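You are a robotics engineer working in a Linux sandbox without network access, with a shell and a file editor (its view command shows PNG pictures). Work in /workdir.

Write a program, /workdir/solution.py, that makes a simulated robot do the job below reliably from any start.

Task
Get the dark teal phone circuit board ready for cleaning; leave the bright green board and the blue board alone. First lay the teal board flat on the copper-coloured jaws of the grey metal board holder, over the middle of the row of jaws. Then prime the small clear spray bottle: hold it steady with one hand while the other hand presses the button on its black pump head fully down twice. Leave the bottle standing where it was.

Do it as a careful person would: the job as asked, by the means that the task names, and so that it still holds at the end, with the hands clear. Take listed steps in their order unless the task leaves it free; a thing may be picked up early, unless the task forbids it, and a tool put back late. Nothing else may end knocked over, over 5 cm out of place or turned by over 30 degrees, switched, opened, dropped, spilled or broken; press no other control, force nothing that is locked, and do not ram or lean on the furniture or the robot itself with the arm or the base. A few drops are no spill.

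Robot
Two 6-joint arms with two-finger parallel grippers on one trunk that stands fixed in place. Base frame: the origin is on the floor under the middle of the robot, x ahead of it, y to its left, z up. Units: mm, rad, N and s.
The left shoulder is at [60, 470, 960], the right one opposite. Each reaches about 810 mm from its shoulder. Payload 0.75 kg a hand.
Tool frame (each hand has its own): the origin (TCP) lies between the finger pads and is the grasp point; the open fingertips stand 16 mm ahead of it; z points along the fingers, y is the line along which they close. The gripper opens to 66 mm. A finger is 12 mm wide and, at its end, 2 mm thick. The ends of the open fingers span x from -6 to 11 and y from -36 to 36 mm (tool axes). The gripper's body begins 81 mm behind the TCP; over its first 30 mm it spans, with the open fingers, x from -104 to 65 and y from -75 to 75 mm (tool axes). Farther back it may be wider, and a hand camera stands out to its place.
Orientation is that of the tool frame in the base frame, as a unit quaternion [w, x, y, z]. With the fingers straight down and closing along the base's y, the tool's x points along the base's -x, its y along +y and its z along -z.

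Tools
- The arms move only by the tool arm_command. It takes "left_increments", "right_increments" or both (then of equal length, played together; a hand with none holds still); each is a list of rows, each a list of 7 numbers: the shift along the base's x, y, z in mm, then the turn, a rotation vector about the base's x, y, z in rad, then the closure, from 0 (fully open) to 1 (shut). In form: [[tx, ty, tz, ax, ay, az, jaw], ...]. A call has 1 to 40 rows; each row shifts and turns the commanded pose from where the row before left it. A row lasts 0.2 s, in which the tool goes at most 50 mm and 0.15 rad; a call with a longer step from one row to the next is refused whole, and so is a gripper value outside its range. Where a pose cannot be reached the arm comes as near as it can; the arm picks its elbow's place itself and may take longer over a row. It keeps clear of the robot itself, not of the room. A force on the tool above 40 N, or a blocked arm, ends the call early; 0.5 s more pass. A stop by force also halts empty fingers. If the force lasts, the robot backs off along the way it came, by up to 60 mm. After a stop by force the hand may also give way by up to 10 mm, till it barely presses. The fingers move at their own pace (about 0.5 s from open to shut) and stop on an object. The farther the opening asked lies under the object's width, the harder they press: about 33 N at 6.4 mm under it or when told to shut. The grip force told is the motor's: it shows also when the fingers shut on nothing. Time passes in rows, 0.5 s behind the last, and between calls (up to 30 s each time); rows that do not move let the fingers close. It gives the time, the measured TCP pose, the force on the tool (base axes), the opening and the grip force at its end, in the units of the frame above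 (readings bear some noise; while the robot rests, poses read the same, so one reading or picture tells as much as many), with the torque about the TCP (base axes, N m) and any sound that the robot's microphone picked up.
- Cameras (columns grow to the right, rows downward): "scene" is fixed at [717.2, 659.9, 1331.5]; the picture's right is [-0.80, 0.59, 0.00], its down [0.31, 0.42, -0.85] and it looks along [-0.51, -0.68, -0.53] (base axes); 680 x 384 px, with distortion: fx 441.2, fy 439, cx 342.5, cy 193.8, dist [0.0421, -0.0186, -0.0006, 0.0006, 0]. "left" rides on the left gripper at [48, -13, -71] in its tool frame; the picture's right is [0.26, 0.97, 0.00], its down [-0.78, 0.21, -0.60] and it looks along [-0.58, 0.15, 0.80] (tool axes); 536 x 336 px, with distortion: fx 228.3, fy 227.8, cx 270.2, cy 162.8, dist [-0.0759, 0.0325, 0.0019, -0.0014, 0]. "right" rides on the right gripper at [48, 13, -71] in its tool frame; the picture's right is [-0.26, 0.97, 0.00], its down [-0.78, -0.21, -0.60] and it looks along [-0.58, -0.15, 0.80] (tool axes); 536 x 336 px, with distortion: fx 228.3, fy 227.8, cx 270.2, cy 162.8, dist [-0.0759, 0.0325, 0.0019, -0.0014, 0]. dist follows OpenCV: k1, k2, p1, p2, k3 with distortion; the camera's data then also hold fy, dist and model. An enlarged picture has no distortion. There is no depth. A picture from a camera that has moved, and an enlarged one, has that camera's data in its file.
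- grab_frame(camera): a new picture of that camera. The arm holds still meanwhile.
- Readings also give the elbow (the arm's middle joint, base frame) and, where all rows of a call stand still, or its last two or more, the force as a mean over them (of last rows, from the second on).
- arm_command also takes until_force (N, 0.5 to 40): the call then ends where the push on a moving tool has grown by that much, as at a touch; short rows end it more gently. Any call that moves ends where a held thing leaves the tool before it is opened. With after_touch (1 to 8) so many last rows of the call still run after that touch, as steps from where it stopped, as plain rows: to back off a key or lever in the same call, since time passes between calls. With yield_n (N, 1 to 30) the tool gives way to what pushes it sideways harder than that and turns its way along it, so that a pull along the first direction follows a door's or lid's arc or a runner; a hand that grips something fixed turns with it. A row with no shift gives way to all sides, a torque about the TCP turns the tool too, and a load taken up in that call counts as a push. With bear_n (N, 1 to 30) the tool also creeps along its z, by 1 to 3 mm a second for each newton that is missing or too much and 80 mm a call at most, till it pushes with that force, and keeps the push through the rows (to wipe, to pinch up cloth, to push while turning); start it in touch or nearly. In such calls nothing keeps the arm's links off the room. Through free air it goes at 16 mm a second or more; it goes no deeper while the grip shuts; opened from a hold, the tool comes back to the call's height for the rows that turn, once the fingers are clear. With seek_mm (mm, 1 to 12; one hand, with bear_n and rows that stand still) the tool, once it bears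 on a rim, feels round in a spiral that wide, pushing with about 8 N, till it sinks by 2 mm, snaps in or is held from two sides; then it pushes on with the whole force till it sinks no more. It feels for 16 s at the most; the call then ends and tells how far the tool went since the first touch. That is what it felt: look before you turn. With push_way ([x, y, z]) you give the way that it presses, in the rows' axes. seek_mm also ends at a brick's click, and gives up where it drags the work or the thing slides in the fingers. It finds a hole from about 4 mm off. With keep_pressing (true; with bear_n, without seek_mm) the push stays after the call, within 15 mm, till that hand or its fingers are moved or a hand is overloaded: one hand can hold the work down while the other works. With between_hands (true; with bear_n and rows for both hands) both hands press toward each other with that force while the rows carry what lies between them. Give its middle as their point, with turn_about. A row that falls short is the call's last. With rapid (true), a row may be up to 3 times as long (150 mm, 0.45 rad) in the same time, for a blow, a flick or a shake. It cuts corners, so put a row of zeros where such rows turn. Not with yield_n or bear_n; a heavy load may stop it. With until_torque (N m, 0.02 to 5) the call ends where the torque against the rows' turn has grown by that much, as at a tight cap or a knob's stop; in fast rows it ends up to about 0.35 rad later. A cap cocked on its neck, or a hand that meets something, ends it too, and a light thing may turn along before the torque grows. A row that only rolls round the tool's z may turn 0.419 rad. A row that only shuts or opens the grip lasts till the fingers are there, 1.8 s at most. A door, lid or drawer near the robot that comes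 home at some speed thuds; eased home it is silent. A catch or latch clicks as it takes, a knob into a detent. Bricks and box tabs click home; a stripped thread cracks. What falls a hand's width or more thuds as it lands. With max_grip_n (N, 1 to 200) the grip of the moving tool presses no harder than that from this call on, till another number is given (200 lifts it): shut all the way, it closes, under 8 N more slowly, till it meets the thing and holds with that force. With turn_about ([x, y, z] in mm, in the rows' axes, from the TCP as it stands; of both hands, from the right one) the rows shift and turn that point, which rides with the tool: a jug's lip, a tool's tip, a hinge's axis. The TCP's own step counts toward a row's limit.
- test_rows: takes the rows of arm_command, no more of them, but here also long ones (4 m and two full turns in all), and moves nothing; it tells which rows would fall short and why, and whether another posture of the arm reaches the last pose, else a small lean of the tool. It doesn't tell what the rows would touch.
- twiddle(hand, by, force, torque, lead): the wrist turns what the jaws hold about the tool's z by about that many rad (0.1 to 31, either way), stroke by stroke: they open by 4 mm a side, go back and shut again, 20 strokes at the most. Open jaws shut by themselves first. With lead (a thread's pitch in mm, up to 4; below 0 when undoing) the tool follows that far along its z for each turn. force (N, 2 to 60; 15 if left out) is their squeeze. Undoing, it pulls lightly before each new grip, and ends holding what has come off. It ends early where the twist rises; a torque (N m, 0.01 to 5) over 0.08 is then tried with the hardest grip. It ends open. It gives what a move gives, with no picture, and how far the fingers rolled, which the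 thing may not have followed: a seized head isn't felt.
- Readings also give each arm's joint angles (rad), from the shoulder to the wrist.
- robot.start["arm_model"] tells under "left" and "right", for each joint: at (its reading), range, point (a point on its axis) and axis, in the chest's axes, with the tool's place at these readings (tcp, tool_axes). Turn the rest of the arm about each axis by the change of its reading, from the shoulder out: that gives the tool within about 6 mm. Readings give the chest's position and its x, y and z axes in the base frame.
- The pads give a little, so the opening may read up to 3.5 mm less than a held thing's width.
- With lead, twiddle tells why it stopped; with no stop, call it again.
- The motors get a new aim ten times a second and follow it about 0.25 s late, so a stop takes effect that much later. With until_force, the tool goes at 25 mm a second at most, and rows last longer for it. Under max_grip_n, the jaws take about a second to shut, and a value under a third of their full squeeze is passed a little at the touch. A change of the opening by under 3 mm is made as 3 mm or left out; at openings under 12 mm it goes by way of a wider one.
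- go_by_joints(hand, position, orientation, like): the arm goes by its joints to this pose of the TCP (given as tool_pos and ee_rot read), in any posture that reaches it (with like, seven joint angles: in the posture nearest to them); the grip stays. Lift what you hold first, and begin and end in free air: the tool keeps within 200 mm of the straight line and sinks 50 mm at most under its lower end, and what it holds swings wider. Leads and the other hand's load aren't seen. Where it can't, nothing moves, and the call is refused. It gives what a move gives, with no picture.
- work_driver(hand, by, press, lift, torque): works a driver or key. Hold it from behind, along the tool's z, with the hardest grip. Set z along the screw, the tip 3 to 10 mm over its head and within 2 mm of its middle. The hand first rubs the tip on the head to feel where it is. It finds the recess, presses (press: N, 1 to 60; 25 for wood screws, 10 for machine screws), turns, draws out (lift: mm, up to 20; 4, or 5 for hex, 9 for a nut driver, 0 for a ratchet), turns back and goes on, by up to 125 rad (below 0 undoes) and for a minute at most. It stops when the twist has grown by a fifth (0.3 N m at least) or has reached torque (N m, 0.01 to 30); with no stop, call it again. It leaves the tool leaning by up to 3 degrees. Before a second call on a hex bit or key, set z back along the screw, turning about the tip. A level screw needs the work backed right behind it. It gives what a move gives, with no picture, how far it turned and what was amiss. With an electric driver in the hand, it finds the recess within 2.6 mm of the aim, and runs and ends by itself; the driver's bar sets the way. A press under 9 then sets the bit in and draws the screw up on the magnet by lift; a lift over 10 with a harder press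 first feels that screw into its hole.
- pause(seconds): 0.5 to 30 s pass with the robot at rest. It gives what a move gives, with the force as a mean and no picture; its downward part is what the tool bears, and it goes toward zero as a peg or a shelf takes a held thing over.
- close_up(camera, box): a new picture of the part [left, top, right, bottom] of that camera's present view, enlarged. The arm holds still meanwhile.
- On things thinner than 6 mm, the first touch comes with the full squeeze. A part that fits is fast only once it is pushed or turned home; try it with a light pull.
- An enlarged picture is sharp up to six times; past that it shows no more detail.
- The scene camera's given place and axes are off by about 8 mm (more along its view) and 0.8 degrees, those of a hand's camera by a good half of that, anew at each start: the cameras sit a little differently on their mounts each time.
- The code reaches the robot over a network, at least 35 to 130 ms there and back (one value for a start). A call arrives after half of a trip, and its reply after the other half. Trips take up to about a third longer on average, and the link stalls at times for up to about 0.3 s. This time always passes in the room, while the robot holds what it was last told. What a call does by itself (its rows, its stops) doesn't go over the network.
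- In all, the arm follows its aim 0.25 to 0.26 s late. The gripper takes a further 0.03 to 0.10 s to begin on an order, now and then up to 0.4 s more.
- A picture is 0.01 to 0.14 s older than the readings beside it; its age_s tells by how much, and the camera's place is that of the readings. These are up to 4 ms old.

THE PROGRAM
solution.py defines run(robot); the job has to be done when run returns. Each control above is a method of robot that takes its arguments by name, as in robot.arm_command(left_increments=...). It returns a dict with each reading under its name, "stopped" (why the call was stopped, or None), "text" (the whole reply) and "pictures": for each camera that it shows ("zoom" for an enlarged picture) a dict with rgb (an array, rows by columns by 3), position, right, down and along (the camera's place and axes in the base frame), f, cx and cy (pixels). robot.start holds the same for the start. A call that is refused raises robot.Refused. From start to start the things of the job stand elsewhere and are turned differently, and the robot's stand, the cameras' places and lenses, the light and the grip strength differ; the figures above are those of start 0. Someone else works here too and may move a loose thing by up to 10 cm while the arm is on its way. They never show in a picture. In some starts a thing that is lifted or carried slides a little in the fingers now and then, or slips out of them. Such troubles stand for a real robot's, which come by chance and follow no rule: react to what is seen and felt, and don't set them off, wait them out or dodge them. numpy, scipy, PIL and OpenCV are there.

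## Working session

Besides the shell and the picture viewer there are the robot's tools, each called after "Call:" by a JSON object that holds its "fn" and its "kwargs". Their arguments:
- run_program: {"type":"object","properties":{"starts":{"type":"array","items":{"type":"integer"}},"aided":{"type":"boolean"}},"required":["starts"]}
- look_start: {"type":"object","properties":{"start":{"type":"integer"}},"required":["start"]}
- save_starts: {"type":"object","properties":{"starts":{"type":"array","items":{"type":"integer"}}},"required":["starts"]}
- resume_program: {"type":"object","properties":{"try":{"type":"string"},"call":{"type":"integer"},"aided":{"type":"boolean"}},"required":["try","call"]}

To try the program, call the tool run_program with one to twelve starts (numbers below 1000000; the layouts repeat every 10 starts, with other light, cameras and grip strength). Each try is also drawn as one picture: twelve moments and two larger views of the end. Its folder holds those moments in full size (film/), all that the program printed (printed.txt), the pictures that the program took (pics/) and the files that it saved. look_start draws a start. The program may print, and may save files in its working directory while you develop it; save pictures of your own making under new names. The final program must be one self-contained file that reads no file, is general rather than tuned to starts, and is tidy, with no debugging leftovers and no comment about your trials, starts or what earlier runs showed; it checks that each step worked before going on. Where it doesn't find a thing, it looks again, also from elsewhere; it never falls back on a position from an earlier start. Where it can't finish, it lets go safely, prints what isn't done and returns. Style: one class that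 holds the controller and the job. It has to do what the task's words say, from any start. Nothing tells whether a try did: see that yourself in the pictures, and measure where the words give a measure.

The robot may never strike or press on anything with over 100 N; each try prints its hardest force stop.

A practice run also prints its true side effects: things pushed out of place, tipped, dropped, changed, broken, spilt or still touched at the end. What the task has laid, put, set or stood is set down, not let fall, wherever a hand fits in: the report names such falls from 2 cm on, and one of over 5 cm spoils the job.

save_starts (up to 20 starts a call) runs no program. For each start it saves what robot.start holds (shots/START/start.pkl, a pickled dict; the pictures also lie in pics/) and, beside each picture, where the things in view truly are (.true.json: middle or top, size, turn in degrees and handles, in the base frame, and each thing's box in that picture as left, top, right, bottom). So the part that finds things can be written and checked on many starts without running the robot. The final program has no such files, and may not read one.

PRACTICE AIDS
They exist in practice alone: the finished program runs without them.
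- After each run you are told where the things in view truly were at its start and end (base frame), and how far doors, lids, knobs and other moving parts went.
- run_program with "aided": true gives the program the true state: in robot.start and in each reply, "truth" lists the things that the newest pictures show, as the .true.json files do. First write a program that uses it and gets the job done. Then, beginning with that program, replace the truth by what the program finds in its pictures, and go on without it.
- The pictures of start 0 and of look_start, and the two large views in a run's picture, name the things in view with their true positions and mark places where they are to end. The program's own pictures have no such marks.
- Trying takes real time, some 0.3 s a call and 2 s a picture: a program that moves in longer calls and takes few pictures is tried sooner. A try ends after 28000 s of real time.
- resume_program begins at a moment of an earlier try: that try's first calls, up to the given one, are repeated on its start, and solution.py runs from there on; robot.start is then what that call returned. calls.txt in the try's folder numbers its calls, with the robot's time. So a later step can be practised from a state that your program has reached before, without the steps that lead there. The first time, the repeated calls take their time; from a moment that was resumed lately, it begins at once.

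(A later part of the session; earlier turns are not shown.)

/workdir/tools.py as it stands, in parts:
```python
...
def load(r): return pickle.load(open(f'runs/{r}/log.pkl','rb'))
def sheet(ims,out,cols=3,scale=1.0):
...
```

```bash
cd /workdir && cat src/b_vision.py && cat kin.py && cat tools.py
```

```text
# ---------------------------------------------------------------- pictures

def camera_pose(picture):
    axes = np.array([picture["right"], picture["down"], picture["along"]], float).T
    return pose(Rotation.from_matrix(axes).as_matrix(), picture["position"])


def make_view(picture):
    rgb = np.asarray(picture["rgb"])
    return SimpleNamespace(
        rgb=rgb, pose=camera_pose(picture),
        tone=cv2.GaussianBlur(np.sqrt(rgb.astype(np.float32) + 4), (0, 0), 0.8),
        clear=np.ones(rgb.shape[:2], np.uint8),
        focal=np.array([picture["f"], picture.get("fy", picture["f"])], float),
        centre=np.array([picture["cx"], picture["cy"]], float),
        distortion=np.array(picture.get("dist", np.zeros(5)), float))


def project(view, points):
    local = (np.asarray(points, float) - view.pose[:3, 3]) @ view.pose[:3, :3]
    depth = np.maximum(local[..., 2], 1e-3)
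    x, y = local[..., 0] / depth, local[..., 1] / depth
    k1, k2, p1, p2, k3 = view.distortion
    r = np.minimum(x * x + y * y, 4)
    radial = 1 + r * (k1 + r * (k2 + r * k3))
    ideal = np.stack([x * radial + 2 * p1 * x * y + p2 * (r + 2 * x * x),
                      y * radial + p1 * (r + 2 * y * y) + 2 * p2 * x * y], -1)
    return np.clip(ideal * view.focal + view.centre, -3e4, 3e4)


def sample(image, pixels):
    pixels = np.atleast_2d(pixels[..., 0]).astype(np.float32), np.atleast_2d(pixels[..., 1]).astype(np.float32)
    return cv2.remap(image, *pixels, cv2.INTER_LINEAR, borderMode=cv2.BORDER_REPLICATE)


def in_sight(view, pixels):
    height, width = view.clear.shape
    u, v = np.moveaxis(np.round(pixels).astype(int), -1, 0)
    inside = (u > 2) & (u < width - 3) & (v > 2) & (v < height - 3)
    return inside & (view.clear[v.clip(0, height - 1), u.clip(0, width - 1)] > 0)


def hide(view, polygon):
    """Rule out the part of the picture that a polygon in the room covers."""
    pixels = [np.round(project(view, polygon)).astype(np.int32)]
    cv2.fillPoly(view.clear, pixels, 0)
    cv2.polylines(view.clear, pixels, True, 0, max(3, round(view.focal[0] / 60)))


def pixels_per_mm(view, points):
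    return view.focal[0] / np.linalg.norm(points.mean(0) - view.pose[:3, 3])


def match_edges(view, points, directions, reach):
    """For each model point: the edge found across its line, that line's normal, a weight."""
    pixels = project(view, points)
    along = project(view, points + 0.2 * directions) - pixels
    along /= np.linalg.norm(along, axis=1, keepdims=True) + 1e-9
    normals = np.c_[-along[:, 1], along[:, 0]]
    count = int(2 * reach) + 4
    offsets = 0.5 * np.arange(-count, count + 1)
    scan = pixels[:, None] + offsets[:, None] * normals[:, None]
    before, middle, after = (sample(view.tone, scan + k * along[:, None]) for k in (-1, 0, 1))
    profile = (before + middle + after) / 3
    slope = np.linalg.norm(profile[:, 2:] - profile[:, :-2], axis=2)
    crosswise = np.linalg.norm(after - before, axis=2)[:, 2:-2] / 2
    low, peak, high, offsets = slope[:, :-2], slope[:, 1:-1], slope[:, 2:], offsets[2:-2]
    merit = np.sqrt(peak) * np.exp(-0.5 * (offsets / (0.7 * reach)) ** 2)
    merit *= (peak >= low) & (peak > high) & (crosswise < 0.6 * peak)
    best = np.arange(len(points)), merit.argmax(1)
    low, peak, high = low[best], peak[best], high[best]
    weights = np.clip((peak - 0.1) / 0.3, 0, 1) * (merit[best] > 0) * in_sight(view, pixels)
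    found = offsets[best[1]] + 0.25 * (low - high) / np.minimum(low - 2 * peak + high, -1e-6)
    return pixels + np.where(weights > 0, found, 0)[:, None] * normals, normals, weights


def fit(view, model, place, spread, reaches=(5, 4, 3, 2, 1.5, 1, 1, 0.7, 0.7), prior=None):
    """Move the model onto the picture's edges.

    spread is how far the pose may lie from the prior (shift and turn, base axes);
    reaches are the distances in mm at which edges are sought, round by round.
    """
    prior = place if prior is None else prior
    stiffness = 1 / np.asarray(spread, float) ** 2
    for reach_mm in reaches:
        points = apply(place, model.points)
        scale = pixels_per_mm(view, points)
        reach = np.clip(reach_mm * scale, 1.5, 40)
        edges, normals, weights = match_edges(view, points, model.directions @ place[:3, :3].T, reach)
        for _ in range(3):
            points = apply(place, model.points)
            pixels = project(view, points)
            misses = ((edges - pixels) * normals).sum(1)
            pull = np.stack([((project(view, points + 0.1 * axis) - pixels) * normals).sum(1) / 0.1
                             for axis in np.eye(3)], 1)
            jacobian = np.c_[pull, np.cross(points - place[:3, 3], pull)]
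            noise = 0.35 * reach
            trust = weights / (1 + (misses / noise) ** 2) ** 2 / (2 * noise ** 2)
            place = stepped(place, np.linalg.solve(
                jacobian.T @ (jacobian * trust[:, None]) + np.diag(stiffness),
                jacobian.T @ (trust * misses) + stiffness * step_between(place, prior)))
    shown = in_sight(view, pixels)
    matched = (weights * (abs(misses) < max(0.8, 0.4 * scale))).sum()
    return SimpleNamespace(pose=place, view=view, shown=shown.mean(),
                           match=matched / max(shown.sum(), 1),
                           rank=matched / (shown.sum() + 0.25 * len(shown)))


def edge_field(tone, blur):
    """Edge direction at each pixel, as a complex number with twice its angle."""
    slope = (cv2.Sobel(tone, cv2.CV_32F, 1, 0) + 1j * cv2.Sobel(tone, cv2.CV_32F, 0, 1)) / 8
    field = (slope ** 2).sum(2) / ((abs(slope) ** 2).sum(2) + 0.3 ** 2)
    real, imaginary = (cv2.GaussianBlur(part, (0, 0), blur) for part in (field.real, field.imag))
    return real + 1j * imaginary


def ground_grid(area, level, cell):
    x, y = np.meshgrid(np.arange(area[0], area[1], cell), np.arange(area[2], area[3], cell))
    return np.dstack([x, y, np.full(x.shape, float(level))])


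def peaks(scores, count, radius):
    """Row and column of the highest scores that lie well apart."""
    scores = scores.copy()
    for _ in range(count):
        row, column = np.unravel_index(scores.argmax(), scores.shape)
        yield row, column
        scores[max(row - radius, 0):row + radius + 1, max(column - radius, 0):column + radius + 1] = -np.inf


def guess_flat(view, model, area, level, scales, count):
    """Likely poses of a flat thing, by turning its wire over a top view of the bench."""
    cell, height = 2.0, model.points[:, 2].mean()
    fine = project(view, ground_grid(area, level + height, cell / 2))
    field = edge_field(cv2.GaussianBlur(sample(view.tone, fine), (0, 0), 0.7), 1.6)
    field = (field * in_sight(view, fine))[::2, ::2]
    size = [fft.next_fast_len(n + 50) for n in field.shape]
    spectrum = fft.fft2(field, size)
    grid = ground_grid(area, level, cell)
    sight = grid.mean((0, 1)) - view.pose[:3, 3]
    best, best_yaw = np.full(field.shape, -np.inf), np.zeros(field.shape)
    for yaw in np.radians(np.arange(0, 360, 5)):
        points, directions = model.points @ turn(UP * yaw).T, model.directions @ turn(UP * yaw).T
        flat = points[:, :2] - np.outer(points[:, 2] - height, sight[:2] / sight[2])
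        for scale in scales:
            columns, rows = np.round(flat * scale / cell).astype(int).T
            template = np.zeros(size, np.complex64)
            np.add.at(template, (rows, columns), (directions[:, 1] - 1j * directions[:, 0]) ** 2)
            scores = fft.ifft2(spectrum * fft.fft2(template).conj()).real[:field.shape[0], :field.shape[1]]
            best_yaw[scores > best] = yaw
            best = np.maximum(best, scores)
    return [pose(turn(UP * best_yaw[at]), grid[at]) for at in peaks(best, count, 3)]


def guess_bottle(view, area, level, count):
    """Likely places of the bottle: where a pump head would be dark and its outline on edges."""
    grid = ground_grid(area, level, 2.0 if area[1] - area[0] < 400 else 3.0)
    eye = view.pose[:3, 3]
    blur = max(0.8, 0.8 * pixels_per_mm(view, grid[:, 0] + 110 * UP))
    field = edge_field(view.tone, blur)
    field = np.dstack([field.real, field.imag])
    light = cv2.GaussianBlur(view.tone.max(2), (0, 0), blur)
    scores = np.zeros(grid.shape[:2])
    for row in range(0, grid.shape[0], 40):
        for column in range(0, grid.shape[1], 40):
            tile = np.s_[row:row + 40, column:column + 40]
            places = grid[tile].reshape(-1, 1, 3)
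            rim = bottle_wire(eye - places.mean((0, 1)))
            points = places + rim.points[::2]
            pixels = project(view, points)
            along = (project(view, points + 0.2 * rim.directions[::2]) - pixels) @ [1, 1j]
            edges = (sample(field, pixels) @ [1, 1j]) * (-1j * along / (abs(along) + 1e-9)).conj() ** 2
            inner = project(view, places + np.outer([95, 100, 105, 110, 121, 125, 129], UP))
            dark = np.clip((12 - sample(light, inner)) / 3, 0, 1) * in_sight(view, inner)
            score = (edges.real * in_sight(view, pixels)).mean(1) * dark.mean(1)
            scores[tile] = score.reshape(grid[tile].shape[:2])
    return [pose(place=grid[at]) for at in peaks(scores, count, 2)]


def is_teal(view, place):
    """False where the board's bare spots are plainly green or blue; glare tells nothing."""
    pixels = project(view, apply(place, [(x, y, BOARD_FACE) for x, y in BOARD_BARE_SPOTS]))
    colours = sample(view.rgb, pixels)[0][in_sight(view, pixels)].astype(float)
    coloured = colours[colours[:, 1:].max(1) > 1.5 * colours[:, 0] + 5]
    if len(coloured) < 3:
        return True
    red, green, blue = np.median(coloured, axis=0)
    return 0.35 * (green - red) < blue - red < 2.5 * (green - red)


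def best_fit(view, name, guesses, spread):
    """The fit, begun from each guess, that explains most edges."""
    rough = [fit(view, wire_of(name, view, g), g, spread, (6, 4, 3, 2)) for g in guesses]
    fits = []
    for first, guess in sorted(zip(rough, guesses), key=lambda pair: -pair[0].rank)[:4]:
        model = wire_of(name, view, first.pose)
        fits.append(fit(view, model, first.pose, spread, (3, 2, 1.5, 1, 1, 0.7, 0.7), guess))
    return max(fits, key=lambda found: found.rank)


def guess_places(view, name, area, level, scales=(1.0,), count=10):
    if name == "bottle":
        return guess_bottle(view, area, level, count)
    return guess_flat(view, WIRES[name], area, level, scales, count)


from tools import *
def fk(m,q):
    R=np.eye(3); t=np.zeros(3)
    for p,a,q0,qi in zip(m['point'],m['axis'],m['at'],q):
        a=np.array(a,float); p=np.array(p,float)
        if not a.any(): continue
        Ri=Rot.from_rotvec(a/np.linalg.norm(a)*(qi-q0)).as_matrix()
        t=t+R@(p-Ri@p); R=R@Ri
    return R@np.array(m['tcp'])+t+[0,0,960], R@np.array(m['tool_axes']).T
if __name__=='__main__':
    for r in ('004_start1','004_start5'):
        L=load(r); m=L[0]['state']['arm_model']['left']
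        for e in L[3::6]:
            s=e['state']; p,R=fk(m,s['left_joint angles'])
            print(p-s['left_tool_pos'],np.degrees(Rot.from_matrix(R@quat(s['left_ee_rot']).T).as_rotvec()),s['left_joint angles'])
import pickle, numpy as np, cv2
from scipy.spatial.transform import Rotation as Rot
np.set_printoptions(precision=2,suppress=True,linewidth=160)
def load(r): return pickle.load(open(f'runs/{r}/log.pkl','rb'))
def sheet(ims,out,cols=3,scale=1.0):
    ims=[cv2.resize(np.ascontiguousarray(i),None,fx=scale,fy=scale,interpolation=cv2.INTER_AREA if scale<1 else cv2.INTER_CUBIC) for i in ims]
    h=max(i.shape[0] for i in ims);w=max(i.shape[1] for i in ims);rows=(len(ims)+cols-1)//cols
    W=np.zeros((h*rows,w*cols,3),np.uint8)
    for k,i in enumerate(ims):
        if i.ndim==2: i=np.dstack([i]*3)
        W[(k//cols)*h:(k//cols)*h+i.shape[0],(k%cols)*w:(k%cols)*w+i.shape[1]]=i
        cv2.putText(W,str(k),((k%cols)*w+3,(k//cols)*h+14),0,0.5,(255,255,0),1)
    cv2.imwrite(out,W[...,::-1])
def quat(q): return Rot.from_quat([q[1],q[2],q[3],q[0]]).as_matrix()
```

```bash
cd /workdir && cat devlib.txt && cat test_scene.py && cat solution.py | tail -60 && ls runs runs/* | head -80
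```

```text
import numpy as np, pickle
from scipy.spatial.transform import Rotation as Rot
np.set_printoptions(precision=2,suppress=True,linewidth=160)
def quat(q): return Rot.from_quat([q[1],q[2],q[3],q[0]]).as_matrix()
def down(yaw): return Rot.from_euler('z',yaw,degrees=True).as_matrix()@np.diag([-1.,1,-1])
def rv(v): return Rot.from_rotvec(v).as_matrix()
class D:
    def __init__(s,robot):
        s.r=robot; s.s=dict(robot.start); s.log=[]; s.jaw={'left':0.,'right':0.}
        s.T={}
        for t in robot.start.get('truth',[]): s.T.setdefault(t['name'],t)
        s.cmd={h:s.pose(h) for h in ('left','right')}
    def pose(s,h): return np.array(s.s[h+'_tool_pos'],float),quat(s.s[h+'_ee_rot'])
    def up(s,r):
        s.s.update({k:v for k,v in r.items() if k!='pictures'}); return r
    def go(s,h,p,R=None,jaw=None,step=30,hold=2,**kw):
        p0,R0=s.cmd[h]
        if R is None: R=R0
        if jaw is not None: s.jaw[h]=jaw
        d=np.array(p,float)-p0; w=Rot.from_matrix(R@R0.T).as_rotvec()
        n=max(1,int(np.ceil(max(np.linalg.norm(d)/step,np.linalg.norm(w)/0.13))))
        rows=[[*map(float,d/n),*map(float,w/n),s.jaw[h]]]*n+[[0,0,0,0,0,0,s.jaw[h]]]*hold
        while rows:
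            r=s.up(s.r.arm_command(**{h+'_increments':rows[:40]},**kw)); rows=rows[40:]
        s.cmd[h]=(np.array(p,float),R)
        pm,Rm=s.pose(h)
        print(h,'t',r['t'],'cmd',np.array(p),'err',pm-p,'rot',np.degrees(Rot.from_matrix(Rm@R.T).as_rotvec()),'F',r[h+'_contact_force'],'w',r[h+'_grip_width'],r[h+'_grip_force'],r['stopped'], [l for l in r['text'].split('\n') if not l.startswith(('t:','left_','right_','chest','left joints','right joints'))])
        return r
    def pic(s,cam,box=None,tag=''):
        r=s.r.grab_frame(camera=cam) if box is None else s.r.close_up(camera=cam,box=[int(b) for b in box])
        p=r['pictures'][cam if box is None else 'zoom']
        s.log.append(dict(cam=cam,box=box,tag=tag,pic=p,state={k:v for k,v in s.s.items() if k not in('pictures','text')},truth=r.get('truth')))
        return p
    def save(s): pickle.dump(s.log,open('log.pkl','wb'))
def proj(p,P):
    d=np.array(P)-p['position']; z=d@p['along']
    return p['cx']+p['f']*(d@p['right'])/z, p['cy']+p['f']*(d@p['down'])/z
def box_of(p,pts,m=8):
    uv=np.array([proj(p,P) for P in pts]); H,W=p['rgb'].shape[:2]
    lo=np.maximum(uv.min(0)-m,0); hi=np.minimum(uv.max(0)+m,[W-1,H-1])
    return [lo[0],lo[1],hi[0],hi[1]]
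def around(c,r,h=0): return [np.array(c)+[r*np.cos(a),r*np.sin(a),z] for a in np.arange(8)*np.pi/4 for z in (-h,h)]
def teal(T):
    L=[t for t in T if t['name']=='phone mainboard' and t['centre'][1]>-150]
    return L[0] if L else None
import sys,json,time,pickle
from core import *
np.set_printoptions(precision=2,suppress=True,linewidth=160)
def truth(s):
    T={}
    for c in ['scene','left','right']:
        for t in json.load(open(f'shots/{s}/pics/000_{c}.true.json'))['things']:
            if t['name']=='phone mainboard' and t['centre'][1]<-150: continue
            T[t['name']]=t
    return {'board':(T['phone mainboard']['centre'],T['phone mainboard']['yaw']),'holder':(T['board holder jaws']['top'],-90),'bottle':(T['small spray bottle']['centre'],0)}
if __name__=='__main__':
  for s in map(int,sys.argv[1:]):
    d=pickle.load(open(f'shots/{s}/start.pkl','rb')); v=make_view(d['pictures']['scene']); T=truth(s); out=f'{s}:'
    for name in ('board','holder','bottle'):
        t0=time.time(); G=guess_places(v,name,BENCH_AREA,740); t1=time.time()-t0
        c,yaw=T[name]
        ok=[k for k,g in enumerate(G) if np.linalg.norm(g[:2,3]-c[:2])<45 and (name=='bottle' or abs((np.degrees(np.arctan2(g[1,0],g[0,0]))-yaw+180)%360-180)<10)]
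        F=[fit(v,wire_of(name,v,g),g,[20,20,10,.015,.015,.2],(4,3,2,1)) for g in G]
        good=[F[k].rank for k in ok]; bad=[f.rank for k,f in enumerate(F) if k not in ok]
        e=F[ok[0]].pose[:3,3]-[c[0],c[1],740] if ok else None
        out+=f' {name} {ok[:1]} {max(good,default=0):.2f}/{max(bad,default=0):.2f} {np.round(e) if ok else None} {t1:.1f}s |'
    print(out)
    def up(s,r):
        s.s.update({k:v for k,v in r.items() if k!='pictures'}); return r
    def go(s,h,p,R=None,jaw=None,step=30,hold=2,**kw):
        p0,R0=s.cmd[h]
        if R is None: R=R0
        if jaw is not None: s.jaw[h]=jaw
        d=np.array(p,float)-p0; w=Rot.from_matrix(R@R0.T).as_rotvec()
        n=max(1,int(np.ceil(max(np.linalg.norm(d)/step,np.linalg.norm(w)/0.13))))
        rows=[[*map(float,d/n),*map(float,w/n),s.jaw[h]]]*n+[[0,0,0,0,0,0,s.jaw[h]]]*hold
        while rows:
            r=s.up(s.r.arm_command(**{h+'_increments':rows[:40]},**kw)); rows=rows[40:]
        s.cmd[h]=(np.array(p,float),R)
        pm,Rm=s.pose(h)
        print(h,'t',r['t'],'cmd',np.array(p),'err',pm-p,'rot',np.degrees(Rot.from_matrix(Rm@R.T).as_rotvec()),'F',r[h+'_contact_force'],'w',r[h+'_grip_width'],r[h+'_grip_force'],r['stopped'], [l for l in r['text'].split('\n') if not l.startswith(('t:','left_','right_','chest','left joints','right joints'))])
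        return r
    def pic(s,cam,box=None,tag=''):
        r=s.r.grab_frame(camera=cam) if box is None else s.r.close_up(camera=cam,box=[int(b) for b in box])
        p=r['pictures'][cam if box is None else 'zoom']
        s.log.append(dict(cam=cam,box=box,tag=tag,pic=p,state={k:v for k,v in s.s.items() if k not in('pictures','text')},truth=r.get('truth')))
        return p
    def save(s): pickle.dump(s.log,open('log.pkl','wb'))
def proj(p,P):
    d=np.array(P)-p['position']; z=d@p['along']
    return p['cx']+p['f']*(d@p['right'])/z, p['cy']+p['f']*(d@p['down'])/z
def box_of(p,pts,m=8):
    uv=np.array([proj(p,P) for P in pts]); H,W=p['rgb'].shape[:2]
    lo=np.maximum(uv.min(0)-m,0); hi=np.minimum(uv.max(0)+m,[W-1,H-1])
    return [lo[0],lo[1],hi[0],hi[1]]
def around(c,r,h=0): return [np.array(c)+[r*np.cos(a),r*np.sin(a),z] for a in np.arange(8)*np.pi/4 for z in (-h,h)]
def teal(T):
    L=[t for t in T if t['name']=='phone mainboard' and t['centre'][1]>-150]
    return L[0] if L else None
def frame(az,pitch):
    z=np.array([np.cos(az)*np.cos(pitch),np.sin(az)*np.cos(pitch),-np.sin(pitch)]); y=np.array([-np.sin(az),np.cos(az),0]); return np.c_[np.cross(y,z),y,z]
def q4(R): q=Rot.from_matrix(R).as_quat(); return [float(q[3]),*map(float,q[:3])]
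def run(robot):
    d=D(robot)
    bt=np.array(d.T['small spray bottle']['centre']); sc=robot.start['pictures']['scene']
    d.pic('scene',box_of(sc,around(bt+[0,0,14],22,68)),'sbottle')
    def jump(h,p,R,like):
        r=d.up(robot.go_by_joints(hand=h,position=[float(x) for x in p],orientation=q4(R),like=like)); d.cmd[h]=(np.array(p,float),R); print(h,r['t'],r[h+'_tool_pos'],p,r[h+'_joint angles'],r['stopped'])
    azr=np.arctan2(bt[1]+470,bt[0]-60); azl=np.arctan2(bt[1]-470,bt[0]-60)
    d.go('left',[300,330,1050])
    R=frame(azr,np.radians(80)); top=np.array([bt[0],bt[1],872])
    for dist in (120,70,45):
        d.go('right',top-R[:,2]*dist+[0,0,10],R); p=d.pic('right',tag='bottle'); d.pic('right',box_of(p,around(bt+[0,0,14],28,68)),'bottlez')
    d.go('right',[300,-330,1050],down(0))
    R=frame(azl,np.radians(15)); c=np.array([bt[0],bt[1],850])
    jump('left',c-R[:,2]*150+[0,0,60],R,[float(-azl),0.5,0,1.8,0,-0.6,0])
    for dist in (120,80,50):
        d.go('left',c-R[:,2]*dist,R); p=d.pic('left',tag='bottle'); d.pic('left',box_of(p,around(bt+[0,0,14],28,68)),'bottlez')
    d.pic('scene',box_of(sc,around(c-R[:,2]*120,130,80)),'grip')
    d.go('left',c-R[:,2]*150+[0,0,60],R)
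    R=frame(np.radians(-20),np.radians(15))
    d.go('left',[530,300,890],R); d.go('left',[530,300,820],R)
    d.pic('scene',box_of(sc,around([450,320,830],130,80)),'grip')
    for z in range(812,755,-8): d.go('left',[530,300,z],R,hold=1)
    d.pic('scene',box_of(sc,around([450,320,810],130,80)),'grip')
    d.go('left',[530,300,900],R)
    d.save()
runs:
002_start0
003_start0
004_start1
004_start5
005_start2
005_start3
005_start4
006_start5

runs/002_start0:
calls.txt
film
film.png
pics
printed.txt
solution.py

runs/003_start0:
calls.txt
film
film.png
log.pkl
pics
printed.txt
solution.py

runs/004_start1:
calls.txt
film
film.png
log.pkl
pics
printed.txt
solution.py

runs/004_start5:
calls.txt
film
film.png
log.pkl
pics
printed.txt
solution.py

runs/005_start2:
calls.txt
film
film.png
log.pkl
pics
printed.txt
rec.pkl
solution.py

runs/005_start3:
calls.txt
film
film.png
log.pkl
pics
printed.txt
rec.pkl
solution.py

runs/005_start4:
calls.txt
film
film.png
log.pkl
pics
printed.txt
rec.pkl
solution.py

runs/006_start5:
calls.txt
film
film.png
log.pkl
```

View /workdir/start0/pics/000_scene.png

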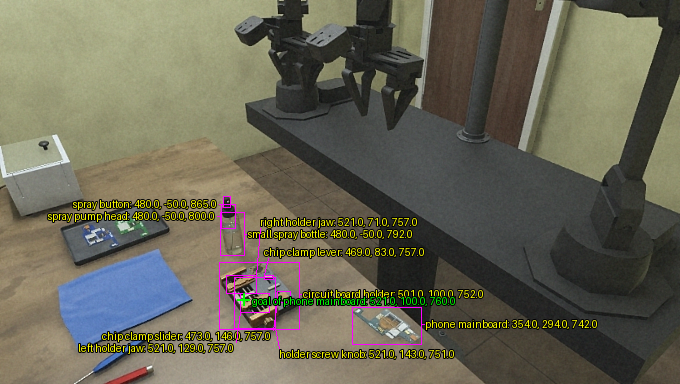

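```bash
cd /workdir && cat ana_fric.py && cat runs/004_start1/printed.txt | cut -c1-220 | head -40 && python3 -c "
import pickle
d=pickle.load(open('shots/0/start.pkl','rb'))
print(d['arm_model'])
print(d.keys())
print(d['text'])
"
```

```text
from kin import *
IDX=[0,1,3,4,5,6]
def jac(m,q):
    p,R=fk(m,q); J=[]
    for i in IDX:
        d=np.array(q,float); d[i]+=1e-5; p2,R2=fk(m,d); J.append(np.r_[p2-p,Rot.from_matrix(R2@R.T).as_rotvec()]/1e-5)
    return np.array(J).T
def ik(m,q,p,R):
    q=np.array(q,float)
    for _ in range(8):
        p0,R0=fk(m,q); q[IDX]+=np.linalg.solve(jac(m,q),np.r_[p-p0,Rot.from_matrix(R@R0.T).as_rotvec()])
    return q
def plot(series,W=1500,H=150):
    im=np.full((H*len(series),W,3),255,np.uint8)
    for k,S in enumerate(series):
        lo=min(s.min() for s in S); hi=max(s.max() for s in S)
        for s,c in zip(S,[(255,0,0),(0,0,255),(0,160,0)]):
            P=np.c_[np.linspace(60,W-10,len(s)),k*H+H-8-(s-lo)/(hi-lo)*(H-16)].astype(int)
            cv2.polylines(im,[P],False,c,1,cv2.LINE_AA)
            for p in P: cv2.circle(im,tuple(p),2,c,-1)
        cv2.putText(im,'%.1f'%hi,(0,k*H+14),0,.45,0);cv2.putText(im,'%.1f'%lo,(0,k*H+H-4),0,.45,0); cv2.line(im,(0,k*H),(W,k*H),0)
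    return im
if __name__=='__main__':
  for r in ('005_start2','005_start3','005_start4'):
    rec=[x for x in pickle.load(open(f'runs/{r}/rec.pkl','rb')) if x[0]=='left']; m=rec[0][2]['arm_model']['left']
    Q=np.array([s['left_joint angles'] for h,c,s in rec]); C=np.array([ik(m,s['left_joint angles'],*c) for h,c,s in rec])
    T=np.array([(jac(m,s['left_joint angles']).T@np.r_[np.array(s['left_contact_force'])/1000,s['left_ft_torque']]) for h,c,s in rec])
    E=(C-Q)[:,IDX]
    for j in range(6):
        a=np.polyfit(E[:,j],T[:,j],1); print(r,j,'kp,off',a,'res',np.std(T[:,j]-np.polyval(a,E[:,j])).round(3),'e range mrad',np.percentile(E[:,j],[3,97])*1e3)
    if r=='005_start2': cv2.imwrite('pics/a.png',plot([[C[:88,i]*1e3,Q[:88,i]*1e3] for i in IDX]))
right t 2.6 cmd [ 250 -330 1050] err [1.2 1.3 3.2] rot [ 0.46  0.11 -0.  ] F [8.4, 8.0, 3.6] w 65.9 0.0 None []
left t 8.1 cmd [506.61 231.   815.  ] err [-6.51  1.9   0.1 ] rot [1.05 2.3  0.16] F [-17.4, 9.2, 2.7] w 65.9 0.0 None []
left t 10.0 cmd [486.5  219.39 806.67] err [ -5.9    5.31 -15.17] rot [1.85 3.07 0.63] F [15.2, -12.8, -6.9] w 65.9 0.0 None []
left t 12.9 cmd [514.92 225.18 815.  ] err [-5.62  1.72 -0.4 ] rot [ 0.07  1.7  -0.55] F [-19.6, 9.6, 1.2] w 65.9 0.0 None []
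left t 14.8 cmd [510.88 202.32 806.67] err [-3.48  3.28 -0.07] rot [0.09 1.71 0.25] F [-14.3, 11.8, 2.2] w 65.9 0.1 None []
left t 17.7 cmd [524.71 227.81 815.  ] err [ -7.61   3.19 -19.  ] rot [ 0.28  2.78 -0.57] F [21.4, -12.1, -5.6] w 65.9 0.1 None []
left t 19.6 cmd [539.64 210.02 806.67] err [-2.14  2.38  1.33] rot [-2.11 -0.34  0.08] F [4.2, -3.0, 3.0] w 65.9 0.0 None []
left t 22.4 cmd [529. 237. 815.] err [ -8.4   4.1 -18. ] rot [ 0.34  0.92 -0.8 ] F [21.3, -11.7, -5.3] w 65.9 0.1 None []
left t 24.3 cmd [552.22 237.   806.67] err [-2.32  1.2   1.23] rot [-0.45 -1.94  0.08] F [-0.5, -0.3, 2.7] w 65.9 0.0 None []
left t 27.2 cmd [524.71 246.19 815.  ] err [ -6.91   6.21 -18.4 ] rot [ 1.86  0.62 -0.31] F [21.4, -9.8, -5.1] w 65.9 0.1 None []
left t 29.1 cmd [539.64 263.98 806.67] err [-6.04  2.72 -1.97] rot [ 1.39 -1.19  0.07] F [-21.5, 5.7, 2.2] w 65.9 0.1 None []
left t 32.0 cmd [514.92 248.82 815.  ] err [ -7.02   5.28 -18.1 ] rot [ 3.1   1.73 -0.18] F [20.1, -8.3, -5.6] w 65.9 0.1 None []
left t 33.9 cmd [510.88 271.68 806.67] err [ -8.08   2.72 -15.87] rot [ 2.77  1.9  -0.15] F [18.0, -6.2, -6.3] w 65.9 0.1 None []
left t 37.8 cmd [517. 237. 880.] err [ -6.4   4.9 -15.2] rot [0.34 0.34 0.23] F [-8.4, 4.6, -6.2] w 65.9 0.1 None []
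left t 41.5 cmd [461.    76.63 874.23] err [-4.2   5.97 -2.73] rot [ 2.87  0.13 -0.34] F [-16.7, 16.5, -1.2] w 65.9 0.0 None []
left t 44.3 cmd [479.83  68.83 874.23] err [-4.73  3.17 -3.43] rot [ 1.57 -1.28 -0.01] F [-25.9, 21.6, -2.9] w 65.9 0.0 None []
left t 45.8 cmd [487.63  50.   874.23] err [-8.93 14.5  -4.33] rot [ 0.34 -1.33 22.43] F [-9.9, 8.4, 1.7] w 65.9 0.0 None ['left hand out of reach, approached as far as the arm can: row 4 (row 4: joint 2 at its end (1 is
left t 46.8 cmd [479.83  31.17 874.23] err [-3.33 32.63 -5.13] rot [-0.2  -1.35 64.5 ] F [-0.6, 1.0, 2.8] w 65.9 0.1 None ['left hand out of reach, approached as far as the arm can: row 1 (row 1: joint 2 at its end (1 is
left t 48.1 cmd [461.    23.37 874.23] err [ 9.2  41.13 -6.13] rot [-0.92 -1.1  96.55] F [-5.3, 6.0, 2.2] w 65.9 0.0 None ['left hand out of reach, approached as far as the arm can: row 3 (row 3: joint 2 at its end (1 is
left t 50.8 cmd [442.17  31.17 874.23] err [  7.73  42.73 -25.43] rot [ 1.08  0.68 96.57] F [27.7, -27.0, -0.4] w 65.9 0.1 None []
{'left': {'at': [0.86603, 0.05707, 0.0, 1.43309, -0.00017, 1.66295, 0.86324], 'range': [[-3.05433, 3.05433], [-1.81514, 1.22173], [0.0, 0.0], [0.03491, 3.10669], [-3.05433, 3.05433], [-1.8326, 2.19911], [-3.05433, 3.05433]], 'point': [[60.0, 470.0, -48.1], [60.0, 470.0, 0.0], [60.0, 470.0, 0.0], [109.6, 411.7, 296.1], [238.8, 259.8, 312.2], [303.3, 183.9, 320.3], [302.6, 184.8, 215.5]], 'axis': [[0.0, 0.0, -1.0], [0.7617, 0.6479, 0.0], [0.0, 0.0, 0.0], [0.7617, 0.6479, 0.0], [-0.6458, 0.7593, -0.0806], [0.7617, 0.6479, 0.0002], [0.0074, -0.0089, 0.9999]], 'slides': [False, False, False, False, False, False, False], 'tcp': [302.0, 185.7, 120.5], 'tool_axes': [[-1.0, 0.0018, 0.0066], [0.0019, 1.0, 0.0089], [-0.0066, 0.0089, -0.9999]]}, 'right':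 {'at': [1.05627, 0.29897, 0.0, 1.19555, 0.00122, 1.65876, 1.0554], 'range': [[-3.05433, 3.05433], [-1.81514, 1.22173], [0.0, 0.0], [0.03491, 3.10669], [-3.05433, 3.05433], [-1.8326, 2.19911], [-3.05433, 3.05433]], 'point': [[60.0, -470.0, -48.0], [60.0, -470.0, 0.0], [60.0, -470.0, 0.0], [131.5, -343.5, 269.1], [229.7, -169.9, 284.4], [278.7, -83.1, 292.0], [278.0, -84.2, 187.2]], 'axis': [[0.0, 0.0, 1.0], [-0.8705, 0.4922, 0.0], [0.0, 0.0, 0.0], [-0.8705, 0.4922, 0.0], [0.4907, 0.868, 0.0761], [-0.8705, 0.4921, 0.0011], [-0.0068, -0.0098, -0.9999]], 'slides': [False, False, False, False, False, False, False], 'tcp': [277.4, -85.1, 92.2], 'tool_axes': [[-1.0, -0.0001, 0.006], [-0.0001, 1.0, -0.0098], [-0.006, -0.0098, -0.9999]]}}
dict_keys(['stopped', 'text', 't', 'left_tool_pos', 'left_ee_rot', 'left_contact_force', 'left_ft_torque', 'left_grip_width', 'left_grip_force', 'left_joint angles', 'left_elbow', 'right_tool_pos', 'right_ee_rot', 'right_contact_force', 'right_ft_torque', 'right_grip_width', 'right_grip_force', 'right_joint angles', 'right_elbow', 'chest position', 'chest axes', 'pictures', 'arm_model'])
t: 0.0
left_tool_pos: [302.0, 185.5, 1080.5]
left_ee_rot: [-0.003, 0.001, 1.0, 0.004]
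left_contact_force: [-0.3, 0.3, -0.4]
left_ft_torque: [0.01, 0.01, 0.0]
left_grip_width: 65.9
left_grip_force: 0.0
left_joint angles: [0.866, 0.058, 0.0, 1.433, 0.0, 1.663, 0.864]
left_elbow: [110.1, 412.1, 1255.8]
right_tool_pos: [277.6, -85.0, 1052.3]
right_ee_rot: [-0.003, 0.0, 1.0, -0.006]
right_contact_force: [0.0, -0.1, -0.1]
right_ft_torque: [-0.03, -0.02, 0.0]
right_grip_width: 65.9
right_grip_force: 0.1
right_joint angles: [1.056, 0.298, 0.0, 1.196, 0.002, 1.658, 1.056]
right_elbow: [132.0, -344.1, 1228.8]
chest position: [-0.0, 0.0, 959.8]
chest axes: [[1.0, 0.0, 0.0], [0.0, 1.0, 0.0], [0.0, 0.0, 1.0]]
```

```bash
cd /workdir && python3 - <<'E'
import json
for s in range(10):
    T={}
    for c in ['scene','left','right']:
        for t in json.load(open(f'shots/{s}/pics/000_{c}.true.json'))['things']:
            T[(t['name'],tuple(t.get('centre',t.get('top'))))]=t
    print('==',s)
    for k,t in T.items(): print('  ',t['name'],t.get('centre',t.get('top')),t.get('size'),t.get('yaw'))
E
```

```text
== 0
   phone mainboard [354.0, 294.0, 742.0] [118.0, 50.0, 3.0] 97.0
   board holder jaws [521.0, 100.0, 760.0] [48.0, 60.0] -90.0
   small spray bottle [480.0, -50.0, 792.0] [38.0, 38.0, 104.0] -90.0
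   spray button [480.0, -50.0, 865.0] None None
   spray pump head [480.0, -50.0, 800.0] [25.0, 25.0, 106.0] -90.0
   chip clamp slider [473.0, 146.0, 757.0] None None
   chip clamp lever [469.0, 83.0, 757.0] None None
   left holder jaw [521.0, 129.0, 757.0] None None
   circuit board holder [501.0, 100.0, 752.0] [136.0, 93.0, 24.0] -90.0
   holder screw knob [521.0, 143.0, 751.0] None None
   right holder jaw [521.0, 71.0, 757.0] None None
== 1
   phone mainboard [517.0, 237.0, 742.0] [118.0, 50.0, 3.0] 118.0
   board holder jaws [471.0, 50.0, 760.0] [48.0, 60.0] -90.0
   small spray bottle [430.0, -100.0, 792.0] [38.0, 38.0, 104.0] -90.0
   spray button [430.0, -100.0, 865.0] None None
   spray pump head [430.0, -100.0, 800.0] [25.0, 25.0, 106.0] -90.0
   chip clamp lever [419.0, 33.0, 757.0] None None
   right holder jaw [471.0, 21.0, 757.0] None None
   circuit board holder [451.0, 50.0, 752.0] [136.0, 93.0, 24.0] -90.0
   chip clamp slider [423.0, 95.0, 757.0] None None
   left holder jaw [471.0, 79.0, 757.0] None None
   holder screw knob [471.0, 93.0, 751.0] None None
== 2
   phone mainboard [523.0, 337.0, 742.0] [118.0, 50.0, 3.0] 141.0
   board holder jaws [521.0, 50.0, 760.0] [48.0, 60.0] -90.0
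   small spray bottle [480.0, -100.0, 792.0] [38.0, 38.0, 104.0] -90.0
   spray button [480.0, -100.0, 865.0] None None
   spray pump head [480.0, -100.0, 800.0] [25.0, 25.0, 106.0] -90.0
   chip clamp slider [473.0, 95.0, 757.0] None None
   holder screw knob [521.0, 93.0, 751.0] None None
   chip clamp lever [469.0, 33.0, 757.0] None None
   left holder jaw [521.0, 79.0, 757.0] None None
   circuit board holder [501.0, 50.0, 752.0] [136.0, 93.0, 24.0] -90.0
   right holder jaw [521.0, 21.0, 757.0] None None
   cotton swab [688.0, 279.0, 742.0] [74.0, 4.0, 4.0] -138.0
== 3
   phone mainboard [275.0, 228.0, 742.0] [118.0, 50.0, 3.0] -24.0
   board holder jaws [421.0, 50.0, 760.0] [48.0, 60.0] -90.0
   small spray bottle [380.0, -100.0, 792.0] [38.0, 38.0, 104.0] -90.0
   spray button [380.0, -100.0, 865.0] None None
   spray pump head [380.0, -100.0, 800.0] [25.0, 25.0, 106.0] -90.0
   chip clamp slider [373.0, 95.0, 757.0] None None
   chip clamp lever [369.0, 33.0, 757.0] None None
   left holder jaw [421.0, 79.0, 757.0] None None
   circuit board holder [401.0, 50.0, 752.0] [136.0, 93.0, 24.0] -90.0
   holder screw knob [421.0, 93.0, 751.0] None None
   right holder jaw [421.0, 21.0, 757.0] None None
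== 4
   phone mainboard [307.0, 281.0, 742.0] [118.0, 50.0, 3.0] 178.0
   board holder jaws [421.0, 50.0, 760.0] [48.0, 60.0] -90.0
   small spray bottle [380.0, -100.0, 792.0] [38.0, 38.0, 104.0] -90.0
   spray button [380.0, -100.0, 865.0] None None
   spray pump head [380.0, -100.0, 800.0] [25.0, 25.0, 106.0] -90.0
   chip clamp slider [373.0, 96.0, 757.0] None None
   chip clamp lever [369.0, 33.0, 757.0] None None
   left holder jaw [421.0, 79.0, 757.0] None None
   holder screw knob [421.0, 93.0, 751.0] None None
   circuit board holder [401.0, 50.0, 752.0] [136.0, 93.0, 24.0] -90.0
   right holder jaw [421.0, 21.0, 757.0] None None
== 5
   phone mainboard [456.0, 244.0, 742.0] [118.0, 50.0, 3.0] 25.0
   board holder jaws [521.0, 50.0, 760.0] [48.0, 60.0] -90.0
   small spray bottle [480.0, -100.0, 792.0] [38.0, 38.0, 104.0] -90.0
   spray button [480.0, -100.0, 865.0] None None
   spray pump head [480.0, -100.0, 800.0] [25.0, 25.0, 106.0] -90.0
   chip clamp lever [469.0, 33.0, 757.0] None None
   right holder jaw [521.0, 21.0, 757.0] None None
   circuit board holder [501.0, 50.0, 752.0] [136.0, 93.0, 24.0] -90.0
   chip clamp slider [473.0, 95.0, 757.0] None None
   left holder jaw [521.0, 79.0, 757.0] None None
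   holder screw knob [521.0, 93.0, 751.0] None None
== 6
   phone mainboard [441.0, 294.0, 742.0] [118.0, 50.0, 3.0] -143.0
   board holder jaws [521.0, 50.0, 760.0] [48.0, 60.0] -90.0
   small spray bottle [480.0, -100.0, 792.0] [38.0, 38.0, 104.0] -90.0
   spray button [480.0, -100.0, 865.0] None None
   spray pump head [480.0, -100.0, 800.0] [25.0, 25.0, 106.0] -90.0
   chip clamp lever [469.0, 33.0, 757.0] None None
   chip clamp slider [473.0, 96.0, 757.0] None None
   right holder jaw [521.0, 21.0, 757.0] None None
   circuit board holder [501.0, 50.0, 752.0] [136.0, 93.0, 24.0] -90.0
   left holder jaw [521.0, 79.0, 757.0] None None
   holder screw knob [521.0, 93.0, 751.0] None None
== 7
   phone mainboard [307.0, 279.0, 742.0] [118.0, 50.0, 3.0] -34.0
   board holder jaws [421.0, 100.0, 760.0] [48.0, 60.0] -90.0
   small spray bottle [380.0, -50.0, 792.0] [38.0, 38.0, 104.0] -90.0
   spray button [380.0, -50.0, 865.0] None None
   spray pump head [380.0, -50.0, 800.0] [25.0, 25.0, 106.0] -90.0
   chip clamp lever [369.0, 83.0, 757.0] None None
   right holder jaw [421.0, 71.0, 757.0] None None
   circuit board holder [401.0, 100.0, 752.0] [136.0, 93.0, 24.0] -90.0
   cotton swab [588.0, 330.0, 742.0] [74.0, 4.0, 4.0] -138.0
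   left holder jaw [421.0, 129.0, 757.0] None None
   chip clamp slider [373.0, 146.0, 757.0] None None
   holder screw knob [421.0, 143.0, 751.0] None None
   microfibre cloth [603.0, -52.0, 743.0] None None
   phone mainboard [535.0, -266.0, 746.0] [118.0, 50.0, 3.0] -89.0
   cotton swab [661.0, 300.0, 742.0] [74.0, 4.0, 4.0] -66.0
   higher capacity phone battery [538.0, 570.0, 742.0] [62.0, 80.0, 5.0] -121.0
== 8
   phone mainboard [461.0, 311.0, 742.0] [118.0, 50.0, 3.0] 20.0
   board holder jaws [471.0, 50.0, 760.0] [48.0, 60.0] -90.0
   small spray bottle [430.0, -100.0, 792.0] [38.0, 38.0, 104.0] -90.0
   spray button [430.0, -100.0, 865.0] None None
   spray pump head [430.0, -100.0, 800.0] [25.0, 25.0, 106.0] -90.0
   chip clamp lever [419.0, 33.0, 757.0] None None
   chip clamp slider [423.0, 96.0, 757.0] None None
   right holder jaw [471.0, 21.0, 757.0] None None
   circuit board holder [451.0, 50.0, 752.0] [136.0, 93.0, 24.0] -90.0
   left holder jaw [471.0, 79.0, 757.0] None None
   holder screw knob [471.0, 93.0, 751.0] None None
   microfibre cloth [653.0, -102.0, 743.0] None None
   phone mainboard [585.0, -316.0, 746.0] [118.0, 50.0, 3.0] -89.0
   board tray [615.0, -315.0, 747.0] [150.0, 190.0, 14.0] -88.0
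== 9
   phone mainboard [512.0, 283.0, 742.0] [118.0, 50.0, 3.0] -22.0
   board holder jaws [471.0, 50.0, 760.0] [48.0, 60.0] -90.0
   small spray bottle [430.0, -100.0, 792.0] [38.0, 38.0, 104.0] -90.0
   spray button [430.0, -100.0, 865.0] None None
   spray pump head [430.0, -100.0, 800.0] [25.0, 25.0, 106.0] -90.0
   chip clamp slider [423.0, 96.0, 757.0] None None
   chip clamp lever [419.0, 33.0, 757.0] None None
   left holder jaw [471.0, 79.0, 757.0] None None
   holder screw knob [471.0, 93.0, 751.0] None None
   circuit board holder [451.0, 50.0, 752.0] [136.0, 93.0, 24.0] -90.0
   right holder jaw [471.0, 21.0, 757.0] None None
```

```bash
cd /workdir && python3 - <<'E'
from tools import *
for r in ('003_start0','004_start1','004_start5','006_start5'):
    L=load(r); print(r,[(k,e['cam'],e['tag']) for k,e in enumerate(L)])
L=load('004_start1'); L2=load('006_start5')
ims=[e['pic']['rgb'] for e in L if 'holder' in e['tag']][:4]+[e['pic']['rgb'] for e in L2 if e['tag'] in('grip',)][:2]
sheet(ims,'pics/a.png',cols=3,scale=0.8)
print([i.shape for i in ims])
E
```

```text
003_start0 [(0, 'left', 'fing'), (1, 'left', 'fingz'), (2, 'left', 'fing'), (3, 'left', 'fingz'), (4, 'left', 'fing'), (5, 'left', 'fingz'), (6, 'left', 'fing'), (7, 'left', 'fingz'), (8, 'left', 'fing'), (9, 'left', 'fingz'), (10, 'left', 'board'), (11, 'left', 'boardz'), (12, 'left', 'board'), (13, 'left', 'boardz'), (14, 'left', 'board'), (15, 'left', 'boardz'), (16, 'left', 'board'), (17, 'left', 'boardz'), (18, 'left', 'holder'), (19, 'left', 'holderz'), (20, 'left', 'holder'), (21, 'left', 'holderz'), (22, 'left', 'holder'), (23, 'left', 'holderz'), (24, 'left', 'holder'), (25, 'left', 'holderz'), (26, 'left', 'holder'), (27, 'left', 'holderz'), (28, 'left', 'holder'), (29, 'left', 'holderz')]
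004_start1 [(0, 'scene', 'sboard'), (1, 'scene', 'sholder'), (2, 'scene', 'sbottle'), (3, 'left', 'board'), (4, 'left', 'boardz'), (5, 'left', 'board'), (6, 'left', 'boardz'), (7, 'left', 'board'), (8, 'left', 'boardz'), (9, 'left', 'board'), (10, 'left', 'boardz'), (11, 'left', 'board'), (12, 'left', 'boardz'), (13, 'left', 'board'), (14, 'left', 'boardz'), (15, 'left', 'board'), (16, 'left', 'boardz'), (17, 'left', 'board'), (18, 'left', 'boardz'), (19, 'left', 'board'), (20, 'left', 'boardz'), (21, 'left', 'board'), (22, 'left', 'boardz'), (23, 'left', 'board'), (24, 'left', 'boardz'), (25, 'left', 'board'), (26, 'left', 'boardz'), (27, 'left', 'holder'), (28, 'left', 'holderz'), (29, 'left', 'holder'), (30, 'left', 'holderz'), (31, 'left', 'holder'), (32, 'left', 'holderz'), (33, 'left', 'holder'), (34, 'left', 'holderz'), (35, 'left', 'holder'), (36, 'left', 'holderz'), (37, 'left', 'holder'), (38, 'left', 'holderz')]
004_start5 [(0, 'scene', 'sboard'), (1, 'scene', 'sholder'), (2, 'scene', 'sbottle'), (3, 'left', 'board'), (4, 'left', 'boardz'), (5, 'left', 'board'), (6, 'left', 'boardz'), (7, 'left', 'board'), (8, 'left', 'boardz'), (9, 'left', 'board'), (10, 'left', 'boardz'), (11, 'left', 'board'), (12, 'left', 'boardz'), (13, 'left', 'board'), (14, 'left', 'boardz'), (15, 'left', 'board'), (16, 'left', 'boardz'), (17, 'left', 'board'), (18, 'left', 'boardz'), (19, 'left', 'board'), (20, 'left', 'boardz'), (21, 'left', 'board'), (22, 'left', 'boardz'), (23, 'left', 'board'), (24, 'left', 'boardz'), (25, 'left', 'board'), (26, 'left', 'boardz'), (27, 'left', 'holder'), (28, 'left', 'holderz'), (29, 'left', 'holder'), (30, 'left', 'holderz'), (31, 'left', 'holder'), (32, 'left', 'holderz'), (33, 'left', 'holder'), (34, 'left', 'holderz'), (35, 'left', 'holder'), (36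, 'left', 'holderz'), (37, 'left', 'holder'), (38, 'left', 'holderz')]
006_start5 [(0, 'scene', 'sbottle'), (1, 'right', 'bottle'), (2, 'right', 'bottlez'), (3, 'right', 'bottle'), (4, 'right', 'bottlez'), (5, 'right', 'bottle'), (6, 'right', 'bottlez'), (7, 'left', 'bottle'), (8, 'left', 'bottlez'), (9, 'left', 'bottle'), (10, 'left', 'bottlez'), (11, 'left', 'bottle'), (12, 'left', 'bottlez'), (13, 'scene', 'grip'), (14, 'scene', 'grip'), (15, 'scene', 'grip')]
[(385, 680, 3), (336, 536, 3), (332, 536, 3), (336, 536, 3), (385, 680, 3), (385, 680, 3)]
```

```bash
cd /workdir && python3 - <<'E'
from tools import *
L=load('004_start1'); L2=load('006_start5')
ims=[L[k]['pic']['rgb'] for k in (1,28,5)]+[L2[k]['pic']['rgb'] for k in (5,11,13)]
sheet(ims,'pics/a.png',cols=3,scale=0.85)
E
```

```text
(no output)
```

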